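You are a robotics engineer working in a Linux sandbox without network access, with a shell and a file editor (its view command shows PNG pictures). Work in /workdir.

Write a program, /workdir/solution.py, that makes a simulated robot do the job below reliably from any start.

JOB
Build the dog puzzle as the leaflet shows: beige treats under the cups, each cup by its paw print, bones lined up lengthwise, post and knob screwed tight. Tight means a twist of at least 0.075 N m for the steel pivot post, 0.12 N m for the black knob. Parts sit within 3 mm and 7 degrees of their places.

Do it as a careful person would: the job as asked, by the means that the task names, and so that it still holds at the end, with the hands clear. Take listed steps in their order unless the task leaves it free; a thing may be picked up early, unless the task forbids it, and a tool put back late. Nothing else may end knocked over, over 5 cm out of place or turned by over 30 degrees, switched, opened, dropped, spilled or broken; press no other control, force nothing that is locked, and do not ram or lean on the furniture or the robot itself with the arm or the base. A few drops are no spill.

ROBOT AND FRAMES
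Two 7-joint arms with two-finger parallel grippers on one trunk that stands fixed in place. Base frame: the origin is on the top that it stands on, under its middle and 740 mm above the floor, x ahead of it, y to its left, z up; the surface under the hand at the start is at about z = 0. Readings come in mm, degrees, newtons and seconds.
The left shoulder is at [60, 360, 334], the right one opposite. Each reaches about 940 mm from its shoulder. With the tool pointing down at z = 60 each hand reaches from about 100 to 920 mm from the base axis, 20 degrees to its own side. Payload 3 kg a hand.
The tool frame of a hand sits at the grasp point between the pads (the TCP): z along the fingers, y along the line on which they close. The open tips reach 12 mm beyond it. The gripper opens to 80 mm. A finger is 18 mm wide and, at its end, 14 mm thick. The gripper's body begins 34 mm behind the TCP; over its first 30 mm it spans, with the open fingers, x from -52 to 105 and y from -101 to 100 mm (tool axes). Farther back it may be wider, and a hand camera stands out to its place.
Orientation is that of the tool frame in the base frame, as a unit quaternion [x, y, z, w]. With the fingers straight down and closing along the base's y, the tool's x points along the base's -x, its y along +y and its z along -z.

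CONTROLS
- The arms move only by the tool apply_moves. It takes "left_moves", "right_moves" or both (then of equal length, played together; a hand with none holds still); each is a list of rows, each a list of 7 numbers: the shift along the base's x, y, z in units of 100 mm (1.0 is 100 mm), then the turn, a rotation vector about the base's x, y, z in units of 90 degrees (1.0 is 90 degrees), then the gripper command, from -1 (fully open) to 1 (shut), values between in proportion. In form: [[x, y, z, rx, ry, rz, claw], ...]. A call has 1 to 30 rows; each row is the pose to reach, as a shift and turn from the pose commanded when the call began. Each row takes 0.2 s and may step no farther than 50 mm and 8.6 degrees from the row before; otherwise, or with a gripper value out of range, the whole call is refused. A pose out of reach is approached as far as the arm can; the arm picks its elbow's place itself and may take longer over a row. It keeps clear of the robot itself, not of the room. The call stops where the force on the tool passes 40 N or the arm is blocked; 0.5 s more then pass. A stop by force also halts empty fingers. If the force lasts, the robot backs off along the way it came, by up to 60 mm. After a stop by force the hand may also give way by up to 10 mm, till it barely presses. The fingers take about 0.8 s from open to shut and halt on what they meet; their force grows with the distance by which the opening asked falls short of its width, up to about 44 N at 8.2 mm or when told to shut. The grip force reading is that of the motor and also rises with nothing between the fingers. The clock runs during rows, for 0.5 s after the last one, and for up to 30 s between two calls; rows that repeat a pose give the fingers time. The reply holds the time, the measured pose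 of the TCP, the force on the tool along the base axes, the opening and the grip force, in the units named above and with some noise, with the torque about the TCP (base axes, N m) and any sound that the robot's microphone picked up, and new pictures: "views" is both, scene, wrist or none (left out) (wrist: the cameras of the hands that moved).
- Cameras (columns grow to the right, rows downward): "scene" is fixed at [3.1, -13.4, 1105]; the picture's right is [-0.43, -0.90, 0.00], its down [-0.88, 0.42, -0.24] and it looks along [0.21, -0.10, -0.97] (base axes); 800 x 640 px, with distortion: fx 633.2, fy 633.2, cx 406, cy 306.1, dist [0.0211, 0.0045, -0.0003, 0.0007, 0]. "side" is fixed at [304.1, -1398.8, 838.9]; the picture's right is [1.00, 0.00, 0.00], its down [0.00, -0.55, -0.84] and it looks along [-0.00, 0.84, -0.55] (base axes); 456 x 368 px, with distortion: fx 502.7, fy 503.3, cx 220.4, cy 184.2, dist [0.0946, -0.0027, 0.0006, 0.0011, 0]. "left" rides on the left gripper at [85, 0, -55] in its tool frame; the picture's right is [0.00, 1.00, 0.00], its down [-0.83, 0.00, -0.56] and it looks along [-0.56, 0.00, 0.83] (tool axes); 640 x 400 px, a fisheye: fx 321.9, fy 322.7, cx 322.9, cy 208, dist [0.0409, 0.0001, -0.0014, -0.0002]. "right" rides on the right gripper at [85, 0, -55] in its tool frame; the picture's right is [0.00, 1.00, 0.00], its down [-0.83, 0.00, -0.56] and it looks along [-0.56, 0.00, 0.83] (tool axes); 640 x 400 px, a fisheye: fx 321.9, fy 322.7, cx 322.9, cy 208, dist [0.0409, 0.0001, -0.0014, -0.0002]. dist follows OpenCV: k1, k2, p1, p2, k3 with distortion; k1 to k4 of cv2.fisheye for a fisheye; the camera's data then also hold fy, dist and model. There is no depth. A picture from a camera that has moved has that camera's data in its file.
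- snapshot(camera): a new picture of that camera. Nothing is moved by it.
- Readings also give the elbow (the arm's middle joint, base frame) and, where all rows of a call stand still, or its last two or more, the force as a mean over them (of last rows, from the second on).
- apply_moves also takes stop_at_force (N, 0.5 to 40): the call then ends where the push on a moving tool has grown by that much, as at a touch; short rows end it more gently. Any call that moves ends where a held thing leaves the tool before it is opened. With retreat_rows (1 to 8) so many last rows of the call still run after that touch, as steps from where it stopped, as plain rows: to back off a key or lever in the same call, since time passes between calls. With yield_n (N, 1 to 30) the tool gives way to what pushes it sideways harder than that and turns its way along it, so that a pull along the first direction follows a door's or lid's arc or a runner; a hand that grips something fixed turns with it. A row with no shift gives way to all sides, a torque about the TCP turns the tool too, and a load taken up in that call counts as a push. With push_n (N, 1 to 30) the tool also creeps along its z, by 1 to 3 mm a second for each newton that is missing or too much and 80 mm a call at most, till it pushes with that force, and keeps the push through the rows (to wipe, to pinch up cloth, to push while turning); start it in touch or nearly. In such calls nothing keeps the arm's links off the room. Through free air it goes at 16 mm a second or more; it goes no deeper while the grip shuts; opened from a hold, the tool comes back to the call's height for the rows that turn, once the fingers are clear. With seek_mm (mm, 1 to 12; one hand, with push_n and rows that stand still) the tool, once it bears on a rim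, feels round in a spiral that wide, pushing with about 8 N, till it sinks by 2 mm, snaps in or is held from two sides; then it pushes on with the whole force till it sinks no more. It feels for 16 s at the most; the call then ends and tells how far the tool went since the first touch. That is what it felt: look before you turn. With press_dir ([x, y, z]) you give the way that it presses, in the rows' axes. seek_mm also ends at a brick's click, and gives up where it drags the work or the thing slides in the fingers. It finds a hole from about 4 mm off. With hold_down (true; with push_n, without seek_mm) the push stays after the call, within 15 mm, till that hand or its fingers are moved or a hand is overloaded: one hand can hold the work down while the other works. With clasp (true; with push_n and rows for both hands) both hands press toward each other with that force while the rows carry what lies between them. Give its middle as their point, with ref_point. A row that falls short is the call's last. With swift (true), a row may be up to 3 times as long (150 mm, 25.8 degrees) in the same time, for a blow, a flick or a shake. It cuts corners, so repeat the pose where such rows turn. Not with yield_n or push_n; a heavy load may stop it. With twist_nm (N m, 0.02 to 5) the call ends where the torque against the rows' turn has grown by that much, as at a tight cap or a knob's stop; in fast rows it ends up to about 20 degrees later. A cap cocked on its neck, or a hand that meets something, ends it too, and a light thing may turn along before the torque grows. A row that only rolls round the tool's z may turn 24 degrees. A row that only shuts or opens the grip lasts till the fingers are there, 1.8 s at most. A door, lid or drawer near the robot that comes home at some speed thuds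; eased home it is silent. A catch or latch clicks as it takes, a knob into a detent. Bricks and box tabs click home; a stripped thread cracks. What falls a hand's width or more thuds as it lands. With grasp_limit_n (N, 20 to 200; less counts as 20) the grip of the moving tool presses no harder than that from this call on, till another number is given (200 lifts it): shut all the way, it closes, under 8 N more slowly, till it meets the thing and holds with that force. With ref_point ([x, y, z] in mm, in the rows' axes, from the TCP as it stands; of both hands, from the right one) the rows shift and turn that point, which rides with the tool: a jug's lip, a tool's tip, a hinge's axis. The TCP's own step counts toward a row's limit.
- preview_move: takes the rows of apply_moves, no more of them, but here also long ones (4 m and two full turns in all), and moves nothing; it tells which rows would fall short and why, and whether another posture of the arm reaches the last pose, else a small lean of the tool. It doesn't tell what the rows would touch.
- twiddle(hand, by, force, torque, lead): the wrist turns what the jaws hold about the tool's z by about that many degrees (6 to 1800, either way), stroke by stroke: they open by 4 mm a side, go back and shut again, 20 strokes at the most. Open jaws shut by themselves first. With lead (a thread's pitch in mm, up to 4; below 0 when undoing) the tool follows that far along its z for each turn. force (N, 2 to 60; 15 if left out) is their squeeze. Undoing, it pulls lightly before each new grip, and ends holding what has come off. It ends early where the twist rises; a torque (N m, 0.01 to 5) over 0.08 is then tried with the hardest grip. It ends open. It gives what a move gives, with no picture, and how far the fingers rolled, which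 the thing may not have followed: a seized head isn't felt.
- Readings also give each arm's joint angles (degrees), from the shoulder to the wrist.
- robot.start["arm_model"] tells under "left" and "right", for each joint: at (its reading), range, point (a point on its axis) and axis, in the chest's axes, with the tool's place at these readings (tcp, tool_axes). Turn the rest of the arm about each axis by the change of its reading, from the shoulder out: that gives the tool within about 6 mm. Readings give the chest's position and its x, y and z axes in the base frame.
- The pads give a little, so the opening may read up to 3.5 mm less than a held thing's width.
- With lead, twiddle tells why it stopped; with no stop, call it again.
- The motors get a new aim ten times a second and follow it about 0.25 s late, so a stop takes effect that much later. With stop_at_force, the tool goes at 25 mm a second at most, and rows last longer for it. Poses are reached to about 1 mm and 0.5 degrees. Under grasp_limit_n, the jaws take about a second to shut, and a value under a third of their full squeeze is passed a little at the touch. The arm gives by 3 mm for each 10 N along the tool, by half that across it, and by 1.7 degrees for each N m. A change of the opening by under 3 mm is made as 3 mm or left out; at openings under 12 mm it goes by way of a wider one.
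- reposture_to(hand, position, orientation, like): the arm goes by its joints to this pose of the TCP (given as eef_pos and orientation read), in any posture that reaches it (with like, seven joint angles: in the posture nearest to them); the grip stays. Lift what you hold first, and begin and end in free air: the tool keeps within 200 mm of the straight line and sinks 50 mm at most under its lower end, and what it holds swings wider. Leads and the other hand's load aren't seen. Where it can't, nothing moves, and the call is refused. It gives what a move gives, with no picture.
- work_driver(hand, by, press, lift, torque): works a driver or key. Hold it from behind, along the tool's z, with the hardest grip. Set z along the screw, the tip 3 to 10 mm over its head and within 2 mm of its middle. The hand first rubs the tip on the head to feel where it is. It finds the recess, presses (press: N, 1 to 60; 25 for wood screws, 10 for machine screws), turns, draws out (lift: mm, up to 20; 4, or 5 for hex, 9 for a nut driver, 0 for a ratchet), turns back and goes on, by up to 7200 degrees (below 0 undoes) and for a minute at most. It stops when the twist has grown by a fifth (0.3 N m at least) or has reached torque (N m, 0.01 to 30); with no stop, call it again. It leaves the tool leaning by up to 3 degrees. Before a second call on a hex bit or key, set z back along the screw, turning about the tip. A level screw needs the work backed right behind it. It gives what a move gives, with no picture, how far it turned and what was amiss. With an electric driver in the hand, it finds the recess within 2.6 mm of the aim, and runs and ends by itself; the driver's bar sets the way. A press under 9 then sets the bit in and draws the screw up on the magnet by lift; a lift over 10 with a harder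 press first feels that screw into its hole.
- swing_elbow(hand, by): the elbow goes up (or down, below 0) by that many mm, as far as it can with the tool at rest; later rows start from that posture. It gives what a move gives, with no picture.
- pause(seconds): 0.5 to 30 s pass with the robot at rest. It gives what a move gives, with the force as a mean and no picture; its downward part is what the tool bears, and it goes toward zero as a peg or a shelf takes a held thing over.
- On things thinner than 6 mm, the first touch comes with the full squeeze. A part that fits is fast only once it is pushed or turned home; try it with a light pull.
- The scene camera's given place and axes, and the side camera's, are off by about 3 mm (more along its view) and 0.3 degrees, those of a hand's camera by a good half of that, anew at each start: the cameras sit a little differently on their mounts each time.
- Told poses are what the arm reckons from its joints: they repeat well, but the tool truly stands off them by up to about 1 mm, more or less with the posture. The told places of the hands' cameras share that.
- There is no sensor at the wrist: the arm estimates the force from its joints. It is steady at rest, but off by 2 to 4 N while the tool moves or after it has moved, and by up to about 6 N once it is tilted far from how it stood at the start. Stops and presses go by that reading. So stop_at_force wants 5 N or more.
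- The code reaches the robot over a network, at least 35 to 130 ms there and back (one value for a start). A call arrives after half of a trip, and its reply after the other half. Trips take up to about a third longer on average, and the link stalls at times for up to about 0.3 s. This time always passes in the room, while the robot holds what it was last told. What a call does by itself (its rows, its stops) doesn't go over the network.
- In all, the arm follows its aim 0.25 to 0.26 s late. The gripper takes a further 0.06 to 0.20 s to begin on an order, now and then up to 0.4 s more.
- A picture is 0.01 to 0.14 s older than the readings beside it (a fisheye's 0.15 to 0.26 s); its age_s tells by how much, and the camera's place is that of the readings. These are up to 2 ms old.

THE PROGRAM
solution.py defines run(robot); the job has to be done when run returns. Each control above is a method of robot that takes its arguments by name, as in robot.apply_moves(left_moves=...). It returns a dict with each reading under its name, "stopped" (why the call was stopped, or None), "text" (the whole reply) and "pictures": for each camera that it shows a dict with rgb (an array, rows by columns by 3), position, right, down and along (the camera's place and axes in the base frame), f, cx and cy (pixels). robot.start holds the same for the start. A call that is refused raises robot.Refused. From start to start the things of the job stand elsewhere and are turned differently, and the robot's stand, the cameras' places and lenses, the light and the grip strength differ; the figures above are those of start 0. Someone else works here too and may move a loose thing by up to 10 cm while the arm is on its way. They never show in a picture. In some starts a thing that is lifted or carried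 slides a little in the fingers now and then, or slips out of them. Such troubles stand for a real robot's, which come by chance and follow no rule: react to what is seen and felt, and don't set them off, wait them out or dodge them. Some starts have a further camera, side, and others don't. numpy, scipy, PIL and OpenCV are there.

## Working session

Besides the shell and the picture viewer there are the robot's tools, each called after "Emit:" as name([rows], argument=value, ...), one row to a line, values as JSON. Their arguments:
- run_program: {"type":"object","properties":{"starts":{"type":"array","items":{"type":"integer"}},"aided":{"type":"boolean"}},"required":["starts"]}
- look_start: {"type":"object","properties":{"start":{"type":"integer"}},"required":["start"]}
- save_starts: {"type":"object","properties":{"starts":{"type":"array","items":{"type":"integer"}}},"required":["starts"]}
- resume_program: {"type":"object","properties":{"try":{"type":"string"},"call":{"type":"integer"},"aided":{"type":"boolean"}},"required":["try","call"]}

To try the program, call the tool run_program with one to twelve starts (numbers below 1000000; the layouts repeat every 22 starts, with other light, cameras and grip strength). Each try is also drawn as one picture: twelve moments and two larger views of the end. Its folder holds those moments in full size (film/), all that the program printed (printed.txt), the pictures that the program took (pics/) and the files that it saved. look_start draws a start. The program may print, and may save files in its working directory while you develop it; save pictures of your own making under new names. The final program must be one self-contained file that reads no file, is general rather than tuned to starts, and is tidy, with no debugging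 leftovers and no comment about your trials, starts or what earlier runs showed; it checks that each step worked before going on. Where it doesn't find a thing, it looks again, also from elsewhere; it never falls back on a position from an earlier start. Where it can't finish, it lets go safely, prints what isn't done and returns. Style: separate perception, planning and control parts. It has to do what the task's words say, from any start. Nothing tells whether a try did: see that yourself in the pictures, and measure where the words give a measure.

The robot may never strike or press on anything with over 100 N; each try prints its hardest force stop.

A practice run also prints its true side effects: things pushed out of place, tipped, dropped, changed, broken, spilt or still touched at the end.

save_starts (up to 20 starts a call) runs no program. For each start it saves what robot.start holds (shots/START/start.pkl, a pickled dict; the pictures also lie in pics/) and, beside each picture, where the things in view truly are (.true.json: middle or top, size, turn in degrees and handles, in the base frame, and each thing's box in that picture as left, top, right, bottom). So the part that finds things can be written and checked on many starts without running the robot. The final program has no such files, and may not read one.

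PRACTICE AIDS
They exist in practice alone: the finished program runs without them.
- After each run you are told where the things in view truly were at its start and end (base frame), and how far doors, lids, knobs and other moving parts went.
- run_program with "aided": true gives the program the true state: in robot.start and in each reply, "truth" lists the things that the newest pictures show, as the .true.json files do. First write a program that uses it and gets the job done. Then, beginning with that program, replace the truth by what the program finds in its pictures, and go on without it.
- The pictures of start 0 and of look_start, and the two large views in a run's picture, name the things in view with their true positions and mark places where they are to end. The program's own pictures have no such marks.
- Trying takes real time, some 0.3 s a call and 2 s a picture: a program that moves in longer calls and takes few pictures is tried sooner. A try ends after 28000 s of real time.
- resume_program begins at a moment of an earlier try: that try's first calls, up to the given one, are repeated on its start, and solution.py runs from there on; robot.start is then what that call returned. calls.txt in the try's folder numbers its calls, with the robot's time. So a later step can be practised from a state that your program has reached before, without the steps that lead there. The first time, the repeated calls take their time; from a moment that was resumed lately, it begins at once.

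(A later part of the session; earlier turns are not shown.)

View /workdir/tmp/m0.jpg

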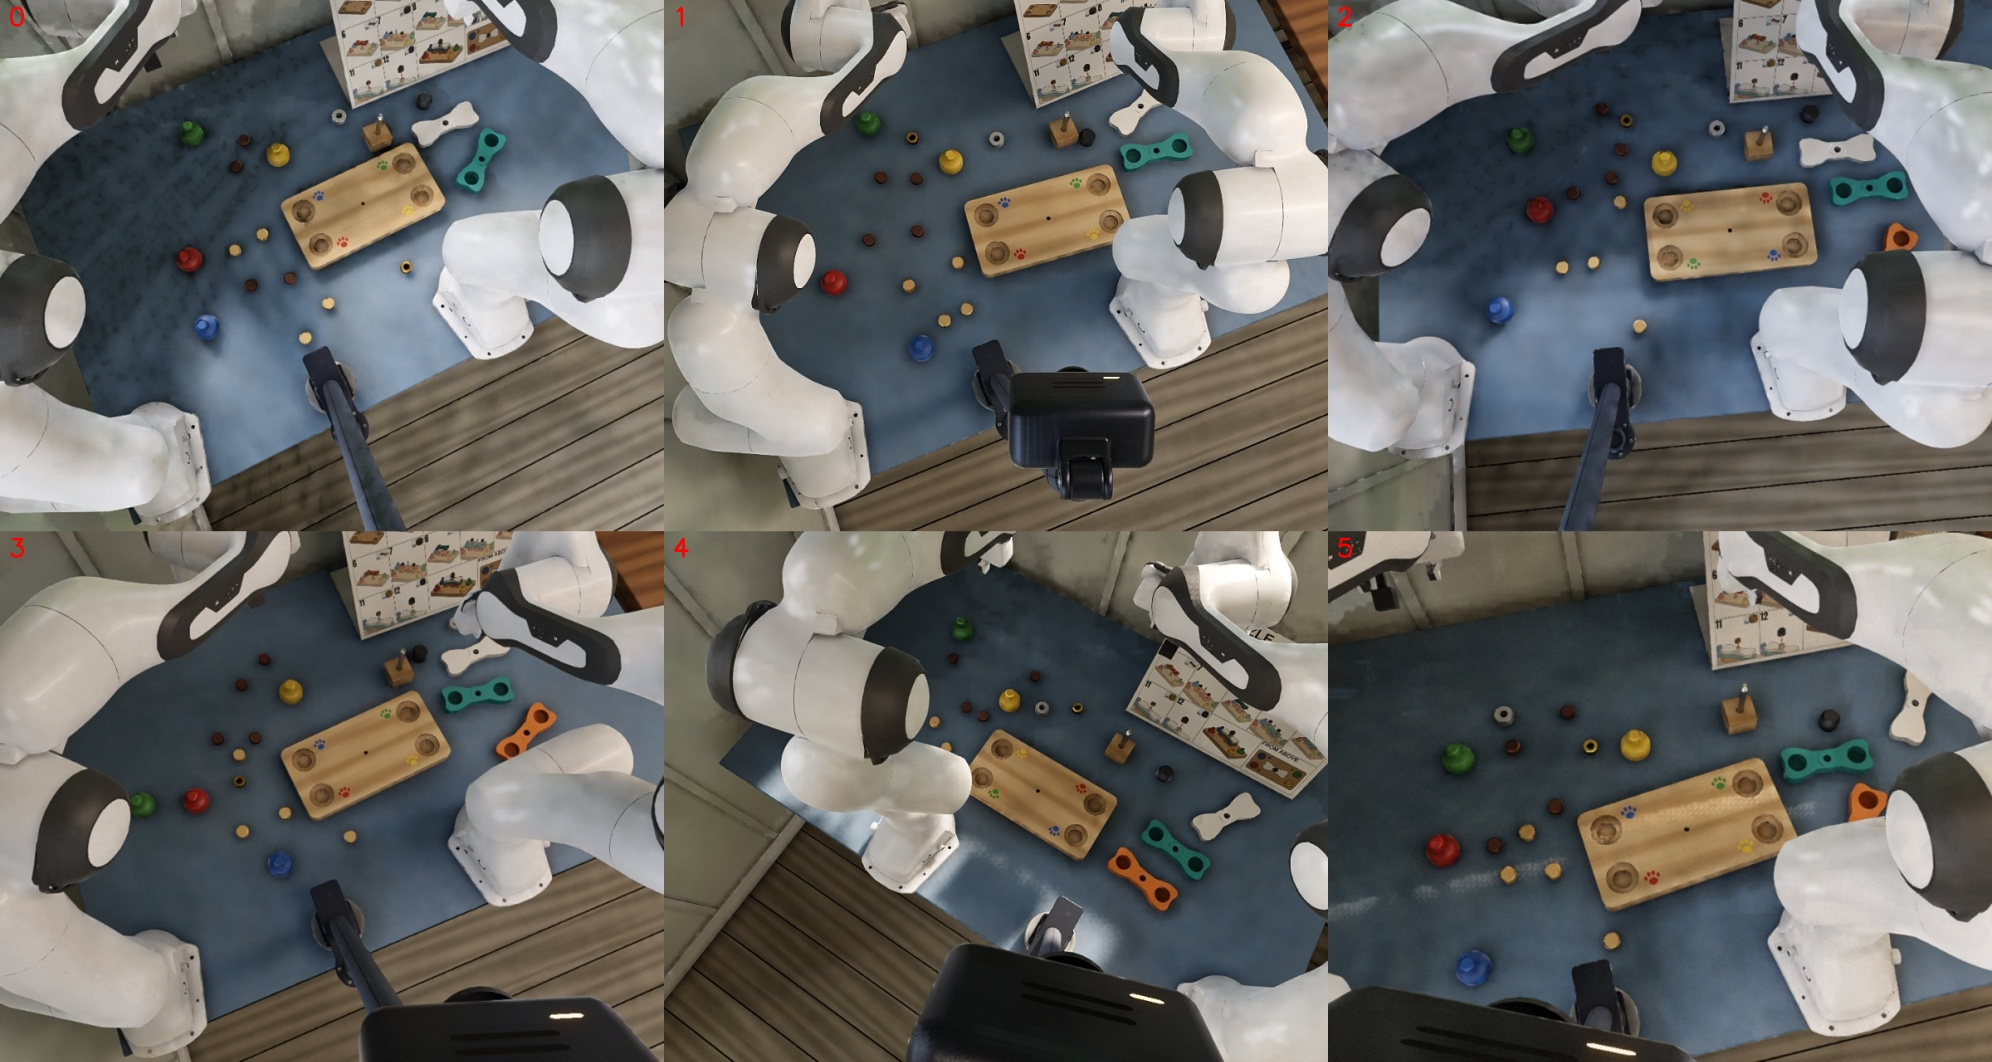

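View /workdir/tmp/m1.jpg

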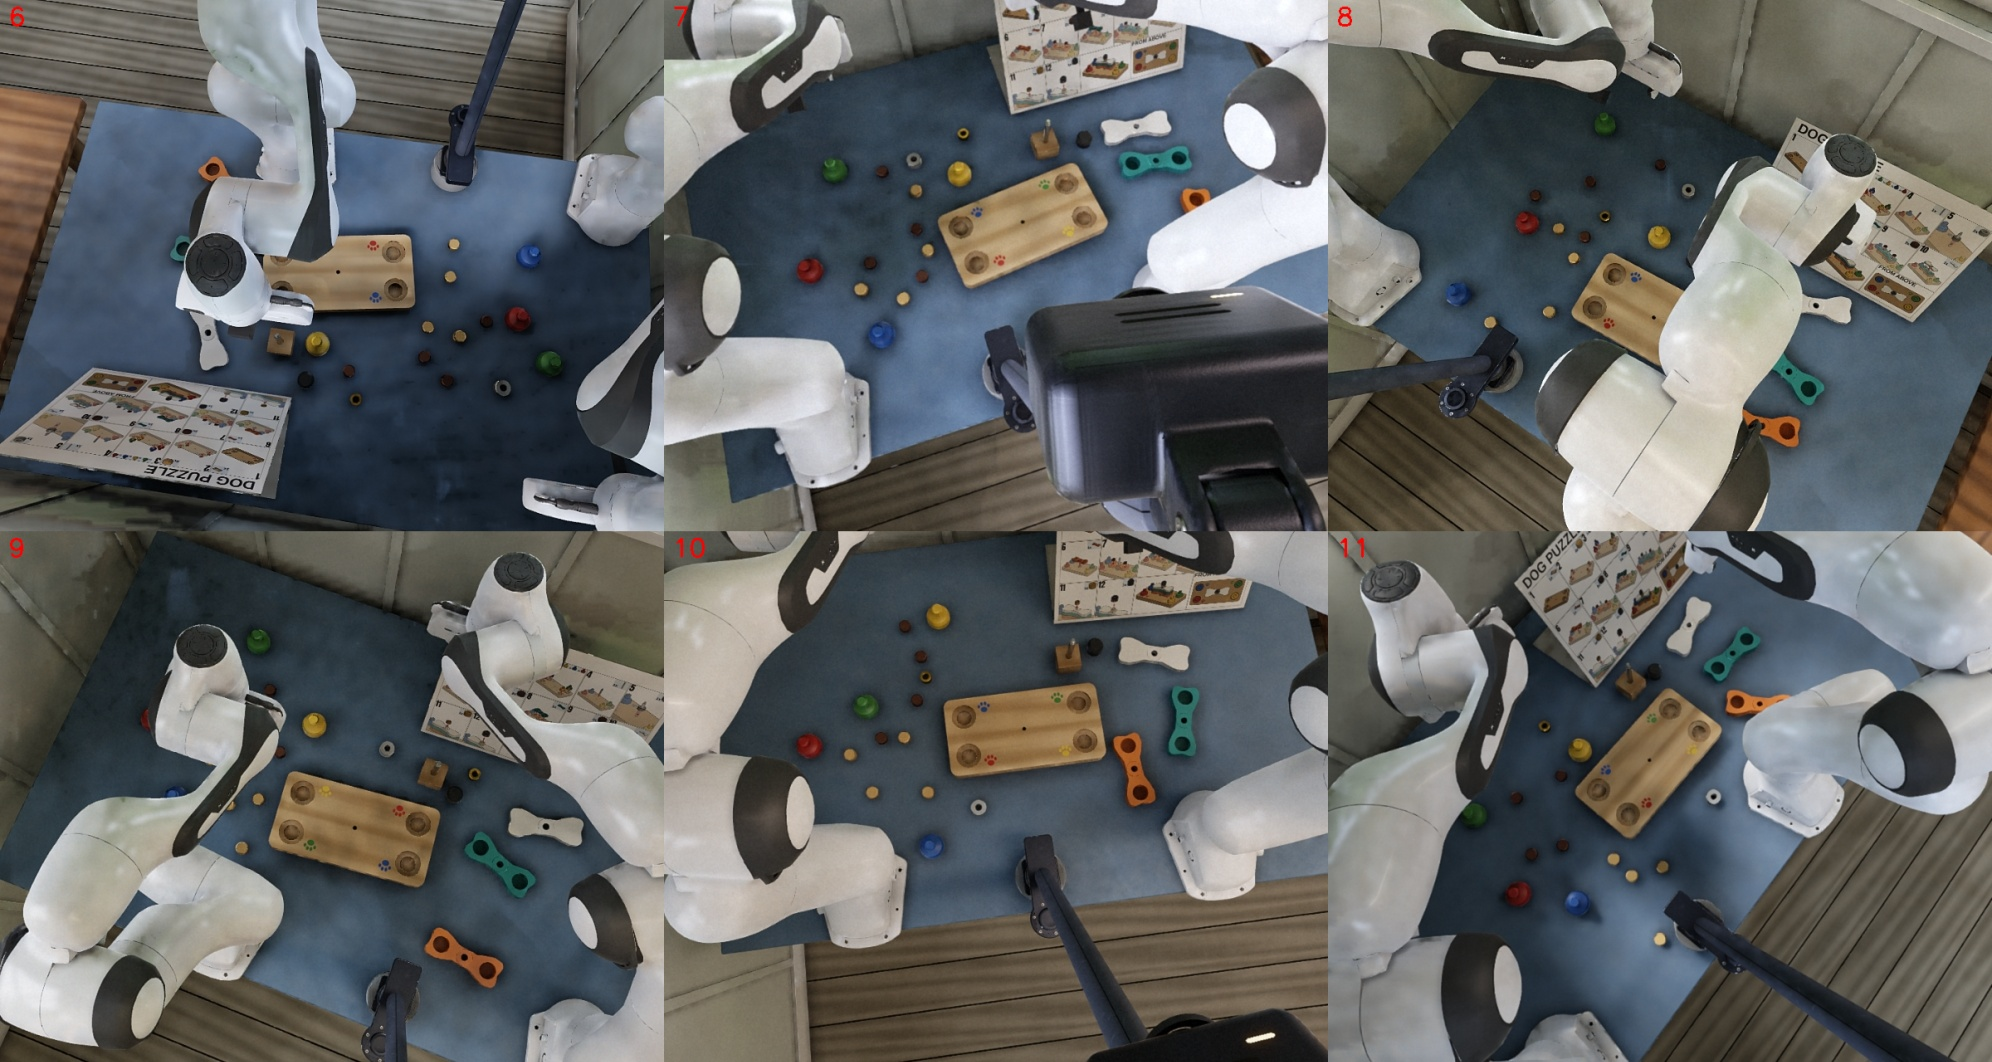

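View /workdir/tmp/m2.jpg

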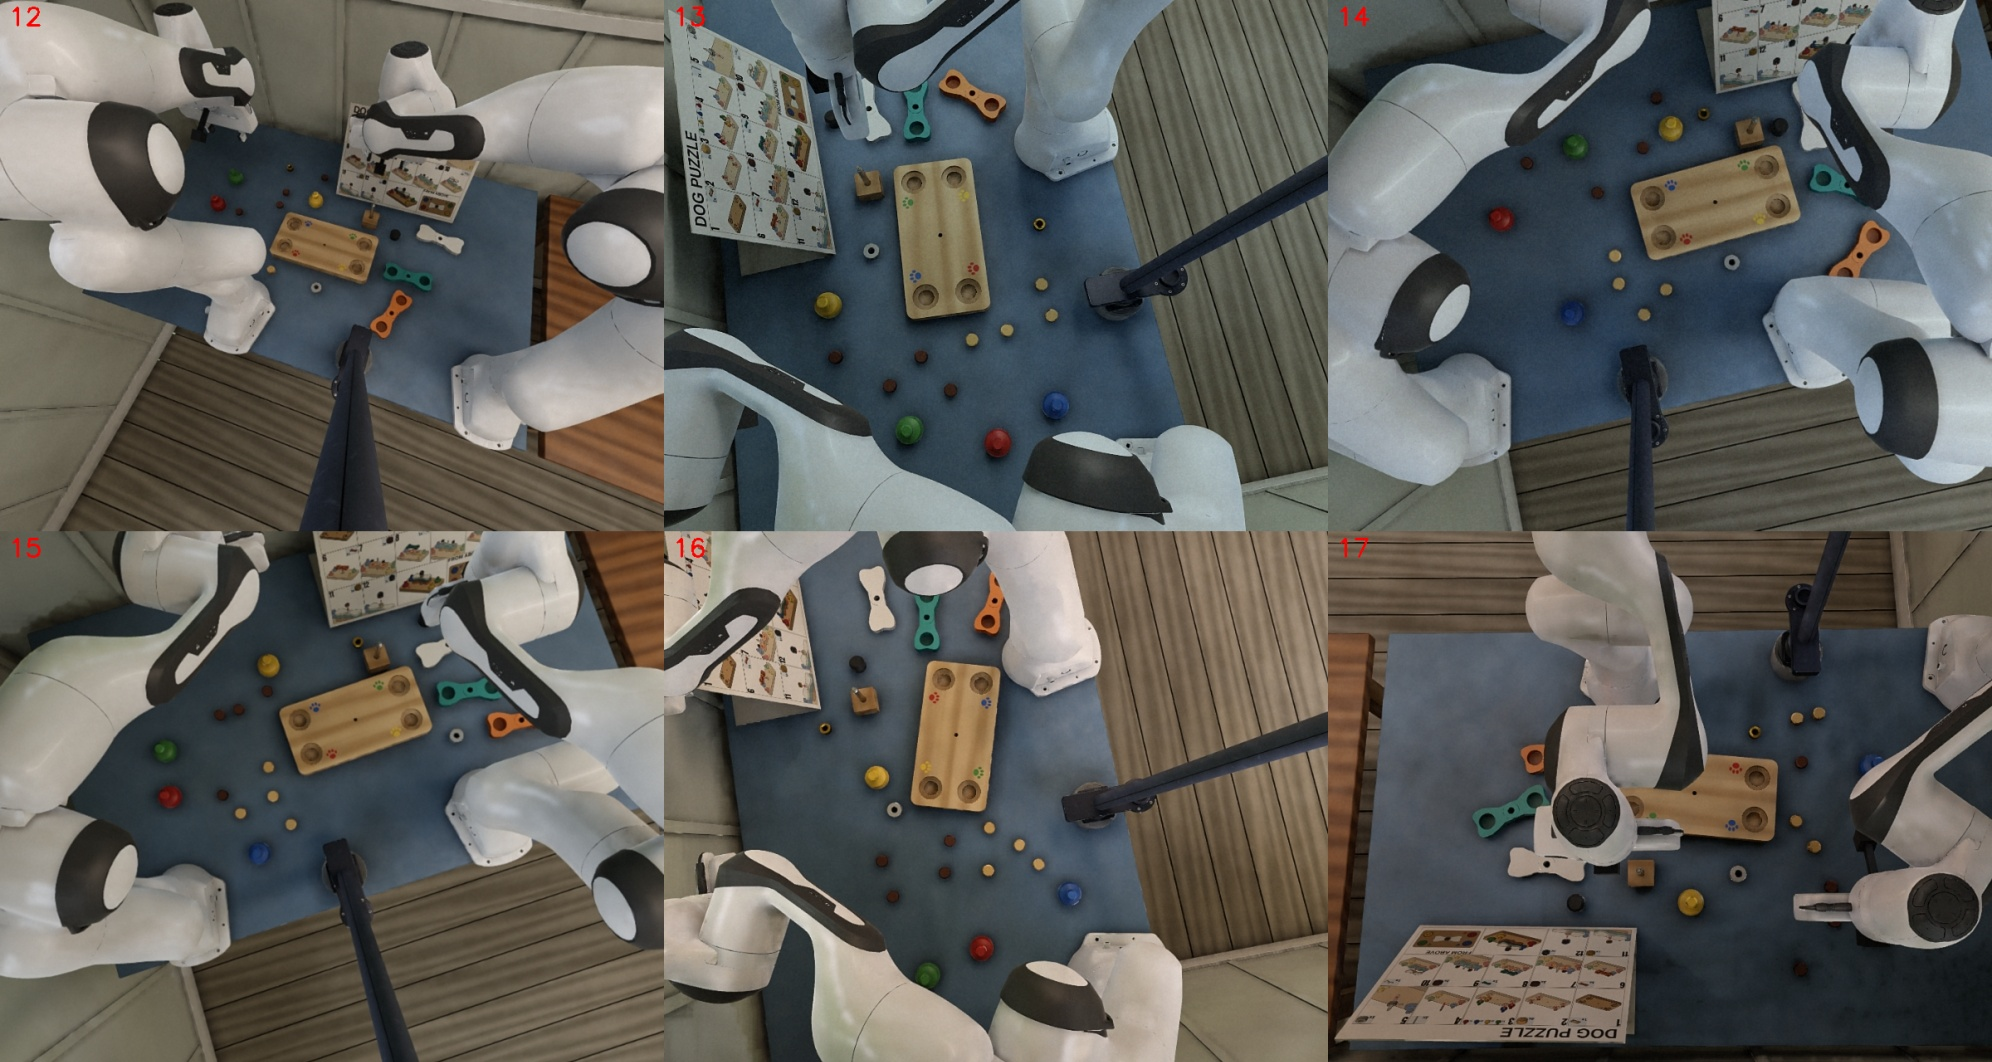

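```bash
cd /workdir; cat > tmp/lay.py <<'E'
import json,glob
for s in range(22):
    T={}
    for f in glob.glob(f'shots/{s}/pics/*.true.json'):
        for t in json.load(open(f))['things']:
            T[(t['name'],tuple(t['centre']))]=t
    names={}
    for (n,c),t in T.items(): names.setdefault(n,[]).append((int(c[0]),int(c[1]))+((int(t['yaw']),) if 'bone' in n or 'board' in n else ()))
    print(s,' '.join(f"{n.split()[0]}:{str(v).replace(' ','')}" for n,v in sorted(names.items(), key=lambda a:a[0].split()[-1]+a[0])))
E
python3 tmp/lay.py
```

```text
0 puzzle:[(318,-225,-89)] orange:[(112,-528,80)] teal:[(301,-509,-54)] white:[(414,-480,-90)] blue:[(220,182)] green:[(637,49)] red:[(368,162)] yellow:[(507,-106)] beige:[(156,-66),(112,7),(353,-1),(346,66)] brown:[(240,-15),(261,65),(522,-11),(572,-52)]
1 puzzle:[(279,-220,-95)] orange:[(150,-521,31)] teal:[(338,-493,-98)] white:[(448,-507,-68)] blue:[(125,117)] green:[(626,59)] red:[(317,238)] yellow:[(479,-77)] beige:[(160,55),(166,4),(264,-12),(255,98)] brown:[(358,42),(377,143),(470,5),(500,74)]
2 puzzle:[(279,-247,91)] orange:[(193,-550,144)] teal:[(341,-534,91)] white:[(429,-485,-91)] blue:[(168,211)] green:[(510,154)] red:[(360,124)] yellow:[(435,-133)] beige:[(111,-55),(244,24),(362,-37),(240,87)] brown:[(472,-49),(389,56),(414,-24),(563,-15)]
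3 puzzle:[(300,-184,-86)] orange:[(217,-517,116)] teal:[(337,-463,-100)] white:[(432,-505,-87)] blue:[(152,61)] green:[(374,283)] red:[(340,177)] yellow:[(497,-91)] beige:[(152,-88),(244,110),(247,17),(402,62)] brown:[(426,18),(454,92),(594,-65),(554,4)]
4 puzzle:[(257,181,89)] orange:[(210,-105,80)] teal:[(304,-137,-98)] white:[(434,-200,-31)] blue:[(132,587)] green:[(532,568)] red:[(318,570)] yellow:[(425,359)] beige:[(188,377),(149,477),(241,419),(283,480)] brown:[(357,391),(356,439),(516,343),(452,542)]
5 puzzle:[(260,-185,-84)] orange:[(207,-457,-39)] teal:[(334,-447,-95)] white:[(405,-633,-33)] blue:[(124,177)] green:[(478,161)] red:[(320,203)] yellow:[(436,-138)] beige:[(117,-33),(256,107),(247,36),(320,67)] brown:[(355,15),(310,122),(527,-35),(481,68)]
6 puzzle:[(285,-228,-80)] orange:[(111,-509,-126)] teal:[(286,-523,-99)] white:[(452,-482,24)] blue:[(184,182)] green:[(413,233)] red:[(328,164)] yellow:[(442,-249)] beige:[(180,18),(372,-23),(383,45),(256,15)] brown:[(436,-24),(342,100),(487,-176),(477,27)]
7 puzzle:[(286,-121,-83)] orange:[(181,-475,162)] teal:[(340,-443,-100)] white:[(435,-436,85)] blue:[(147,216)] green:[(528,231)] red:[(319,327)] yellow:[(440,-26)] beige:[(206,158),(250,236),(291,84),(431,74)] brown:[(241,111),(344,96),(496,132),(300,205)]
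8 puzzle:[(261,-222,-87)] orange:[(191,-523,-68)] teal:[(315,-519,-101)] white:[(473,-504,-67)] blue:[(81,172)] green:[(603,137)] red:[(296,145)] yellow:[(427,-130)] beige:[(155,-20),(69,73),(283,5),(322,75)] brown:[(338,13),(361,169),(584,-35),(458,82)]
9 puzzle:[(284,186,96)] orange:[(122,-106,-98)] teal:[(322,-114,-111)] white:[(431,-178,-79)] blue:[(211,555)] green:[(595,529)] red:[(351,670)] yellow:[(463,346)] beige:[(165,387),(314,522),(272,395),(239,448)] brown:[(381,392),(438,451),(501,463),(324,441)]
10 puzzle:[(305,-10,-90)] orange:[(192,-226,-175)] teal:[(281,-347,166)] white:[(440,-314,-106)] blue:[(88,210)] green:[(402,318)] red:[(332,444)] yellow:[(588,141)] beige:[(201,206),(215,321),(325,244),(302,360)] brown:[(403,208),(330,292),(501,189),(576,216)]
11 puzzle:[(298,-208,-91)] orange:[(189,-471,33)] teal:[(314,-533,-95)] white:[(441,-531,-77)] blue:[(222,123)] green:[(519,124)] red:[(331,187)] yellow:[(438,-132)] beige:[(131,-45),(43,71),(169,9),(222,7)] brown:[(432,-61),(475,38),(327,52),(366,108)]
12 puzzle:[(305,190,-90)] orange:[(157,-70,-21)] teal:[(288,-92,-90)] white:[(455,-164,81)] blue:[(231,593)] green:[(473,597)] red:[(348,604)] yellow:[(472,282)] beige:[(177,327),(195,508),(282,460),(224,425)] brown:[(416,398),(344,521),(581,287),(473,397)]
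13 puzzle:[(322,-186,-93)] orange:[(199,-496,-44)] teal:[(326,-488,-96)] white:[(428,-506,101)] blue:[(166,183)] green:[(444,173)] red:[(286,228)] yellow:[(566,-92)] beige:[(141,-50),(135,15),(299,31),(228,27)] brown:[(402,43),(356,117),(564,12),(469,86)]
14 puzzle:[(321,-222,-87)] orange:[(151,-487,130)] teal:[(298,-499,-118)] white:[(463,-462,-5)] blue:[(163,113)] green:[(504,37)] red:[(386,220)] yellow:[(498,-168)] beige:[(128,-30),(201,8),(169,-85),(260,4)] brown:[(471,-101),(398,12),(570,-153),(492,144)]
15 puzzle:[(324,-133,-88)] orange:[(207,-499,-97)] teal:[(311,-410,-100)] white:[(433,-399,-80)] blue:[(99,170)] green:[(392,311)] red:[(287,329)] yellow:[(516,22)] beige:[(215,103),(141,82),(283,93),(201,185)] brown:[(458,43),(253,213),(435,119),(437,166)]
16 puzzle:[(264,-210,73)] orange:[(122,-500,-118)] teal:[(281,-491,-100)] white:[(386,-560,-88)] blue:[(87,175)] green:[(416,285)] red:[(294,252)] yellow:[(454,-152)] beige:[(173,53),(140,101),(231,4),(250,94)] brown:[(321,15),(344,81),(473,30),(462,110)]
17 puzzle:[(294,-219,-96)] orange:[(196,-493,-68)] teal:[(324,-584,114)] white:[(430,-511,-95)] blue:[(239,144)] green:[(564,130)] red:[(337,265)] yellow:[(506,-229)] beige:[(135,-3),(124,43),(401,17),(349,-16)] brown:[(228,2),(479,45),(632,-23),(543,47)]
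18 puzzle:[(277,81,-78)] orange:[(178,-170,-25)] teal:[(344,-198,-87)] white:[(424,-190,-94)] blue:[(252,493)] green:[(547,462)] red:[(379,490)] yellow:[(513,251)] beige:[(121,184),(200,409),(290,333),(352,302)] brown:[(401,290),(242,362),(406,420),(312,385)]
19 puzzle:[(286,-190,-95)] orange:[(200,-478,-129)] teal:[(309,-499,-91)] white:[(444,-571,59)] blue:[(167,206)] green:[(555,184)] red:[(330,240)] yellow:[(490,-173)] beige:[(125,-104),(198,89),(266,26),(249,141)] brown:[(408,37),(395,103),(600,-122),(490,18)]
20 puzzle:[(323,-21,-92)] orange:[(179,-256,164)] teal:[(310,-305,-83)] white:[(412,-300,-110)] blue:[(348,353)] green:[(566,267)] red:[(460,469)] yellow:[(458,149)] beige:[(202,205),(114,224),(282,220),(178,298)] brown:[(385,174),(340,255),(572,195),(435,290)]
21 puzzle:[(303,-211,-100)] orange:[(132,-530,5)] teal:[(276,-510,-108)] white:[(447,-526,-1)] blue:[(278,200)] green:[(554,146)] red:[(362,225)] yellow:[(568,-120)] beige:[(121,-50),(243,52),(370,-6),(222,98)] brown:[(439,15),(315,121),(567,30),(424,104)]
```

```bash
cd /workdir; mkdir -p dev; cat > dev/base.py <<'E'
import numpy as np, cv2, pickle
from scipy.spatial.transform import Rotation as Rot

def down(yaw=0.0, pitch=0.0):
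    return Rot.from_euler('z', yaw, degrees=True) * Rot.from_euler('y', -pitch, degrees=True) * Rot.from_quat([0, 1, 0, 0])

class Dev:
    def __init__(s, robot):
        s.r = robot; s.last = robot.start; s.n = 0
        s.claw = {h: 1 - 2*robot.start[h+'_gripper_width']/80 for h in ('left','right')}
        for h in s.claw: s.claw[h] = float(np.clip(s.claw[h], -1, 1))
    def pos(s, h): return np.array(s.last[h+'_eef_pos'], float)
    def rot(s, h): return Rot.from_quat(s.last[h+'_orientation'])
    def rows(s, h, p=None, R=None, claw=None, step=40, astep=8, hold=0):
        dp = np.zeros(3) if p is None else np.array(p, float) - s.pos(h)
        rv = np.zeros(3) if R is None else (R * s.rot(h).inv()).as_rotvec(degrees=True)
        if claw is not None: s.claw[h] = claw
        n = int(max(1, np.ceil(np.linalg.norm(dp)/step), np.ceil(np.linalg.norm(rv)/astep)))
        rows = [list(dp*k/n/100) + list(rv*k/n/90) + [s.claw[h]] for k in range(1, n+1)]
        return [[float(v) for v in r] for r in rows + [rows[-1]]*hold]
    def go(s, h, p=None, R=None, claw=None, step=40, astep=8, hold=0, **kw):
        rows = s.rows(h, p, R, claw, step, astep, hold)
        while len(rows) > 30:
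            s.last = s.r.apply_moves(**{h+'_moves': rows[:30]}, **{k:v for k,v in kw.items() if k!='views'})
            if s.last['stopped']: return s.last
            rows = s.rows(h, p, R, claw, step, astep, hold)
        s.last = s.r.apply_moves(**{h+'_moves': rows}, **kw)
        return s.last
    def snap(s, cam, name=None):
        r = s.r.snapshot(camera=cam)
        pic = r['pictures'][cam]
        if name:
            pickle.dump(dict(pic=pic, truth=r.get('truth'), last={k:v for k,v in s.last.items() if k not in('pictures',)}), open(name+'.pkl','wb'))
        return pic
    def say(s, h, tag=''):
        l = s.last
        print(tag, 't', l['time_s'], 'pos', l[h+'_eef_pos'], 'q', l[h+'_orientation'], 'F', l[h+'_wrist_force'], 'T', l[h+'_torque'], 'w', l[h+'_gripper_width'], 'gf', l[h+'_finger_force'], 'stop', l['stopped'], 'j', l[h+'_joint angles'])
E
cat > dev/e1.py <<'E'
def run(robot):
    d = Dev(robot)
    print(robot.start.get('truth'))
    for i,(p,pt) in enumerate([((500,-440,290),25),((540,-360,300),25),((540,-520,300),25),((500,-360,200),35),((500,-520,200),35)]):
        d.go('right', p, down(0,pt)); d.say('right')
        d.snap('right', f'leaf{i}')
    print(d.last['text'])
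    d.go('right',(450,-300,250),down(0,-20)); d.say('right'); d.snap('right','b0')
    d.go('right',(450,-300,120),down(0,0)); d.say('right'); d.snap('right','b1')
    d.go('right',(330,-225,120),down(0,-20)); d.say('right'); d.snap('right','b2')
    d.snap('scene','s0')
    print(d.last.keys())
E
cat dev/base.py dev/e1.py > solution.py
```

```text
(no output)
```

Emit:
run_program(starts=[0], aided=true)

```text
start 0: the program ran to its end; ended at 14 s after 17 calls; force stops 0; side effects: none; picture: runs/003_start0/film.png
truly, at the start (base frame, mm): puzzle board middle [318.0, -225.0, 15.0], turned -89.0 degrees; beige dog treat middle [156.0, -66.0, 8.0], turned 114.0 degrees; red hiding cup middle [368.0, 162.0, 26.0], turned 21.0 degrees; beige dog treat middle [112.0, 7.0, 8.0], turned -60.0 degrees; blue hiding cup middle [220.0, 182.0, 26.0], turned -44.0 degrees; beige dog treat middle [353.0, -1.0, 8.0], turned -104.0 degrees; yellow hiding cup middle [507.0, -106.0, 26.0], turned 54.0 degrees; beige dog treat middle [346.0, 66.0, 8.0], turned -170.0 degrees; green hiding cup middle [637.0, 49.0, 26.0], turned -67.0 degrees; orange treat bone middle [112.0, -528.0, 11.0], turned 80.0 degrees; brown dog treat middle [240.0, -15.0, 8.0], turned 23.0 degrees; brown dog treat middle [261.0, 65.0, 8.0], turned -113.0 degrees; teal treat bone middle [301.0, -509.0, 11.0], turned -54.0 degrees; brown dog treat middle [522.0, -11.0, 8.0], turned -147.0 degrees; brown dog treat middle [572.0, -52.0, 8.0], turned -173.0 degrees; white cover bone middle [414.0, -480.0, 8.0], turned -90.0 degrees
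truly, at the end (base frame, mm): puzzle board middle [318.0, -225.0, 15.0], turned -89.0 degrees; beige dog treat middle [156.0, -66.0, 8.0], turned 114.0 degrees; red hiding cup middle [368.0, 162.0, 26.0], turned 21.0 degrees; beige dog treat middle [112.0, 7.0, 8.0], turned -60.0 degrees; blue hiding cup middle [220.0, 182.0, 26.0], turned -44.0 degrees; beige dog treat middle [353.0, -1.0, 8.0], turned -104.0 degrees; yellow hiding cup middle [507.0, -106.0, 26.0], turned 54.0 degrees; beige dog treat middle [346.0, 66.0, 8.0], turned -170.0 degrees; green hiding cup middle [637.0, 49.0, 26.0], turned -67.0 degrees; orange treat bone middle [112.0, -528.0, 11.0], turned 80.0 degrees; brown dog treat middle [240.0, -15.0, 8.0], turned 23.0 degrees; brown dog treat middle [261.0, 65.0, 8.0], turned -113.0 degrees; teal treat bone middle [301.0, -509.0, 11.0], turned -54.0 degrees; brown dog treat middle [522.0, -11.0, 8.0], turned -147.0 degrees; brown dog treat middle [572.0, -52.0, 8.0], turned -173.0 degrees; white cover bone middle [414.0, -480.0, 8.0], turned -90.0 degrees
.0, -21.0]
 t 2.8 pos [540.3, -360.3, 299.5] q [-0.001, 0.977, 0.002, 0.215] F [-1.0, 0.3, -1.2] T [-0.06, -0.1, -0.06] w 79.9 gf 0.0 stop None j [-11.5, -18.3, 12.5, 152.2, 10.1, 21.1, -7.4]
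 t 4.3 pos [539.8, -520.6, 300.2] q [-0.003, 0.975, 0.002, 0.221] F [-1.2, 1.4, -1.3] T [-0.07, 0.07, -0.15] w 79.9 gf 0.1 stop None j [-11.8, -13.2, -7.0, 146.7, 17.2, 23.3, -33.8]
 t 6.3 pos [499.7, -359.0, 200.3] q [0.004, 0.954, -0.002, 0.3] F [-0.5, 0.3, -1.5] T [0.06, -0.13, -0.05] w 79.9 gf 0.0 stop None j [38.3, -6.9, -30.8, 166.2, 27.2, -16.8, -21.5]
 t 8.0 pos [500.4, -519.8, 199.3] q [-0.002, 0.954, 0.001, 0.299] F [-1.3, 1.9, -0.6] T [-0.11, 0.06, -0.23] w 79.9 gf 0.1 stop None j [56.1, -16.0, -83.0, 161.2, -7.2, -9.9, -23.7]
time_s: 8.0
left_eef_pos: [635.8, 37.4, 339.7]
left_orientation: [0.0, 1.0, 0.0, 0.0]
left_wrist_force: [-1.1, 0.6, 1.2]
left_torque: [-0.06, -0.06, -0.02]
left_gripper_width: 79.9
left_finger_force: 0.1
left_joint angles: [24.9, 19.6, 5.1, 91.0, -1.8, 69.5, 30.4]
left_elbow: [223.2, 276.0, 604.0]
right_eef_pos: [500.4, -519.8, 199.3]
right_orientation: [-0.002, 0.954, 0.001, 0.299]
right_wrist_force: [-1.3, 1.9, -0.6]
right_torque: [-0.11, 0.06, -0.23]
right_gripper_width: 79.9
right_finger_force: 0.1
right_joint angles: [56.1, -16.0, -83.0, 161.2, -7.2, -9.9, -23.7]
right_elbow: [84.9, -470.1, 640.0]
right joints allow a turn about the tool's z of: [310.0, -340.0]
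chest position: [0.1, 0.1, 334.2]
chest axes: [[1.0, -0.0001, 0.0], [0.0001, 1.0, 0.0], [0.0, 0.0, 1.0]]
 t 10.4 pos [449.7, -300.4, 250.7] q [0.0, 0.985, -0.004, -0.172] F [-0.9, 0.1, 2.1] T [-0.17, -0.26, 0.13] w 79.9 gf 0.1 stop None j [36.5, -9.9, -28.3, 138.7, -2.1, 69.7, 10.5]
 t 11.9 pos [449.7, -300.0, 120.2] q [0.001, 1.0, 0.003, -0.002] F [-1.2, 0.6, 1.5] T [-0.12, -0.04, -0.05] w 79.9 gf 0.1 stop None j [36.2, 0.0, -27.5, 157.3, 1.1, 22.8, 7.8]
 t 13.5 pos [330.4, -225.2, 120.2] q [-0.002, 0.986, -0.003, -0.17] F [-2.2, 0.2, 1.7] T [0.0, -0.29, 0.05] w 79.9 gf 0.0 stop None j [42.4, -6.9, -19.6, 161.6, 7.3, 43.2, 17.1]
dict_keys(['stopped', 'text', 'time_s', 'left_eef_pos', 'left_orientation', 'left_wrist_force', 'left_torque', 'left_gripper_width', 'left_finger_force', 'left_joint angles', 'left_elbow', 'right_eef_pos', 'right_orientation', 'right_wrist_force', 'right_torque', 'right_gripper_width', 'right_finger_force', 'right_joint angles', 'right_elbow', "right joints allow a turn about the tool's z of", 'chest position', 'chest axes', 'truth', 'pictures'])
```

```bash
cd /workdir; ls -R runs/003_start0 | head -60; cat runs/003_start0/calls.txt | head -20; head -c 1500 runs/003_start0/printed.txt
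```

```text
runs/003_start0:
b0.pkl
b1.pkl
b2.pkl
calls.txt
film
film.png
leaf0.pkl
leaf1.pkl
leaf2.pkl
leaf3.pkl
leaf4.pkl
pics
printed.txt
s0.pkl
solution.py

runs/003_start0/film:
00_0s.png
01_0s.png
02_6s.png
03_6s.png
04_6s.png
05_12s.png
06_12s.png
07_14s.png
08_14s.png
09_14s.png
10_14s.png
11_14s.png

runs/003_start0/pics:
000_left.json
000_left.png
000_right.json
000_right.png
000_scene.json
000_scene.png
000_side.json
000_side.png
002_right.json
002_right.png
004_right.json
004_right.png
006_right.json
006_right.png
009_right.json
009_right.png
011_right.json
011_right.png
013_right.json
013_right.png
016_right.json
016_right.png
018_right.json
018_right.png
019_scene.json
019_scene.png
1 1.4 s apply_moves
2 1.6 s snapshot
3 2.8 s apply_moves
4 2.9 s snapshot
5 4.3 s apply_moves
6 4.4 s snapshot
7 6.3 s apply_moves
8 6.4 s snapshot
9 8.0 s apply_moves
10 8.1 s snapshot
11 10.4 s apply_moves
12 10.5 s snapshot
13 11.9 s apply_moves
14 12.1 s snapshot
15 13.5 s apply_moves
16 13.6 s snapshot
17 13.9 s snapshot
[{'name': 'puzzle board', 'centre': [318.0, -225.0, 15.0], 'size': [324.0, 164.0, 30.0], 'yaw': -89.0, 'tilt': 0, 'foot_top_z': [0.0, 30.0]}, {'name': 'beige dog treat', 'centre': [156.0, -66.0, 8.0], 'size': [25.0, 25.0, 15.0], 'yaw': 114.0, 'tilt': 0, 'foot_top_z': [0.0, 15.0]}, {'name': 'red hiding cup', 'centre': [368.0, 162.0, 26.0], 'size': [50.0, 50.0, 51.0], 'yaw': 21.0, 'tilt': 0, 'foot_top_z': [0.0, 51.0]}, {'name': 'beige dog treat', 'centre': [112.0, 7.0, 8.0], 'size': [25.0, 25.0, 15.0], 'yaw': -60.0, 'tilt': 0, 'foot_top_z': [0.0, 15.0]}, {'name': 'blue hiding cup', 'centre': [220.0, 182.0, 26.0], 'size': [50.0, 50.0, 51.0], 'yaw': -44.0, 'tilt': 0, 'foot_top_z': [0.0, 51.0]}, {'name': 'beige dog treat', 'centre': [353.0, -1.0, 8.0], 'size':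 [25.0, 25.0, 15.0], 'yaw': -104.0, 'tilt': 0, 'foot_top_z': [0.0, 15.0]}, {'name': 'yellow hiding cup', 'centre': [507.0, -106.0, 26.0], 'size': [50.0, 50.0, 51.0], 'yaw': 54.0, 'tilt': 0, 'foot_top_z': [0.0, 51.0]}, {'name': 'beige dog treat', 'centre': [346.0, 66.0, 8.0], 'size': [25.0, 25.0, 15.0], 'yaw': -170.0, 'tilt': 0, 'foot_top_z': [0.0, 15.0]}, {'name': 'green hiding cup', 'centre': [637.0, 49.0, 26.0], 'size': [50.0, 50.0, 51.0], 'yaw': -67.0, 'tilt': 0, 'foot_top_z': [0.0, 51.0]}, {'name': 'orange treat bone', 'centre': [112.0, -528.0, 11.0], 'size': [148.0, 52.0, 21.0], 'yaw': 80.0, 'tilt': 0, 'foot_top_z': [0.0, 21.0]}, {'name': 'brown dog treat', 'centre': [240.0, -15.0, 8.0], 'size': [25.0, 25.0, 15.0], 'yaw'
```

```bash
cd /workdir; python3 -c "
import cv2,numpy as np
ims=[cv2.rotate(cv2.imread(f'runs/003_start0/pics/{n:03d}_right.png'),cv2.ROTATE_180) for n in (2,4,6,9,11,13,16,18)]
cv2.imwrite('tmp/a.png',cv2.resize(np.vstack([np.hstack(ims[1:3]),np.hstack(ims[3:5])]),None,fx=1.5,fy=1.5,interpolation=cv2.INTER_CUBIC))
cv2.imwrite('tmp/b.png',cv2.resize(np.vstack([np.hstack([ims[0],ims[5]]),np.hstack(ims[6:8])]),None,fx=1.5,fy=1.5,interpolation=cv2.INTER_CUBIC))
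"
```

```text
(no output)
```

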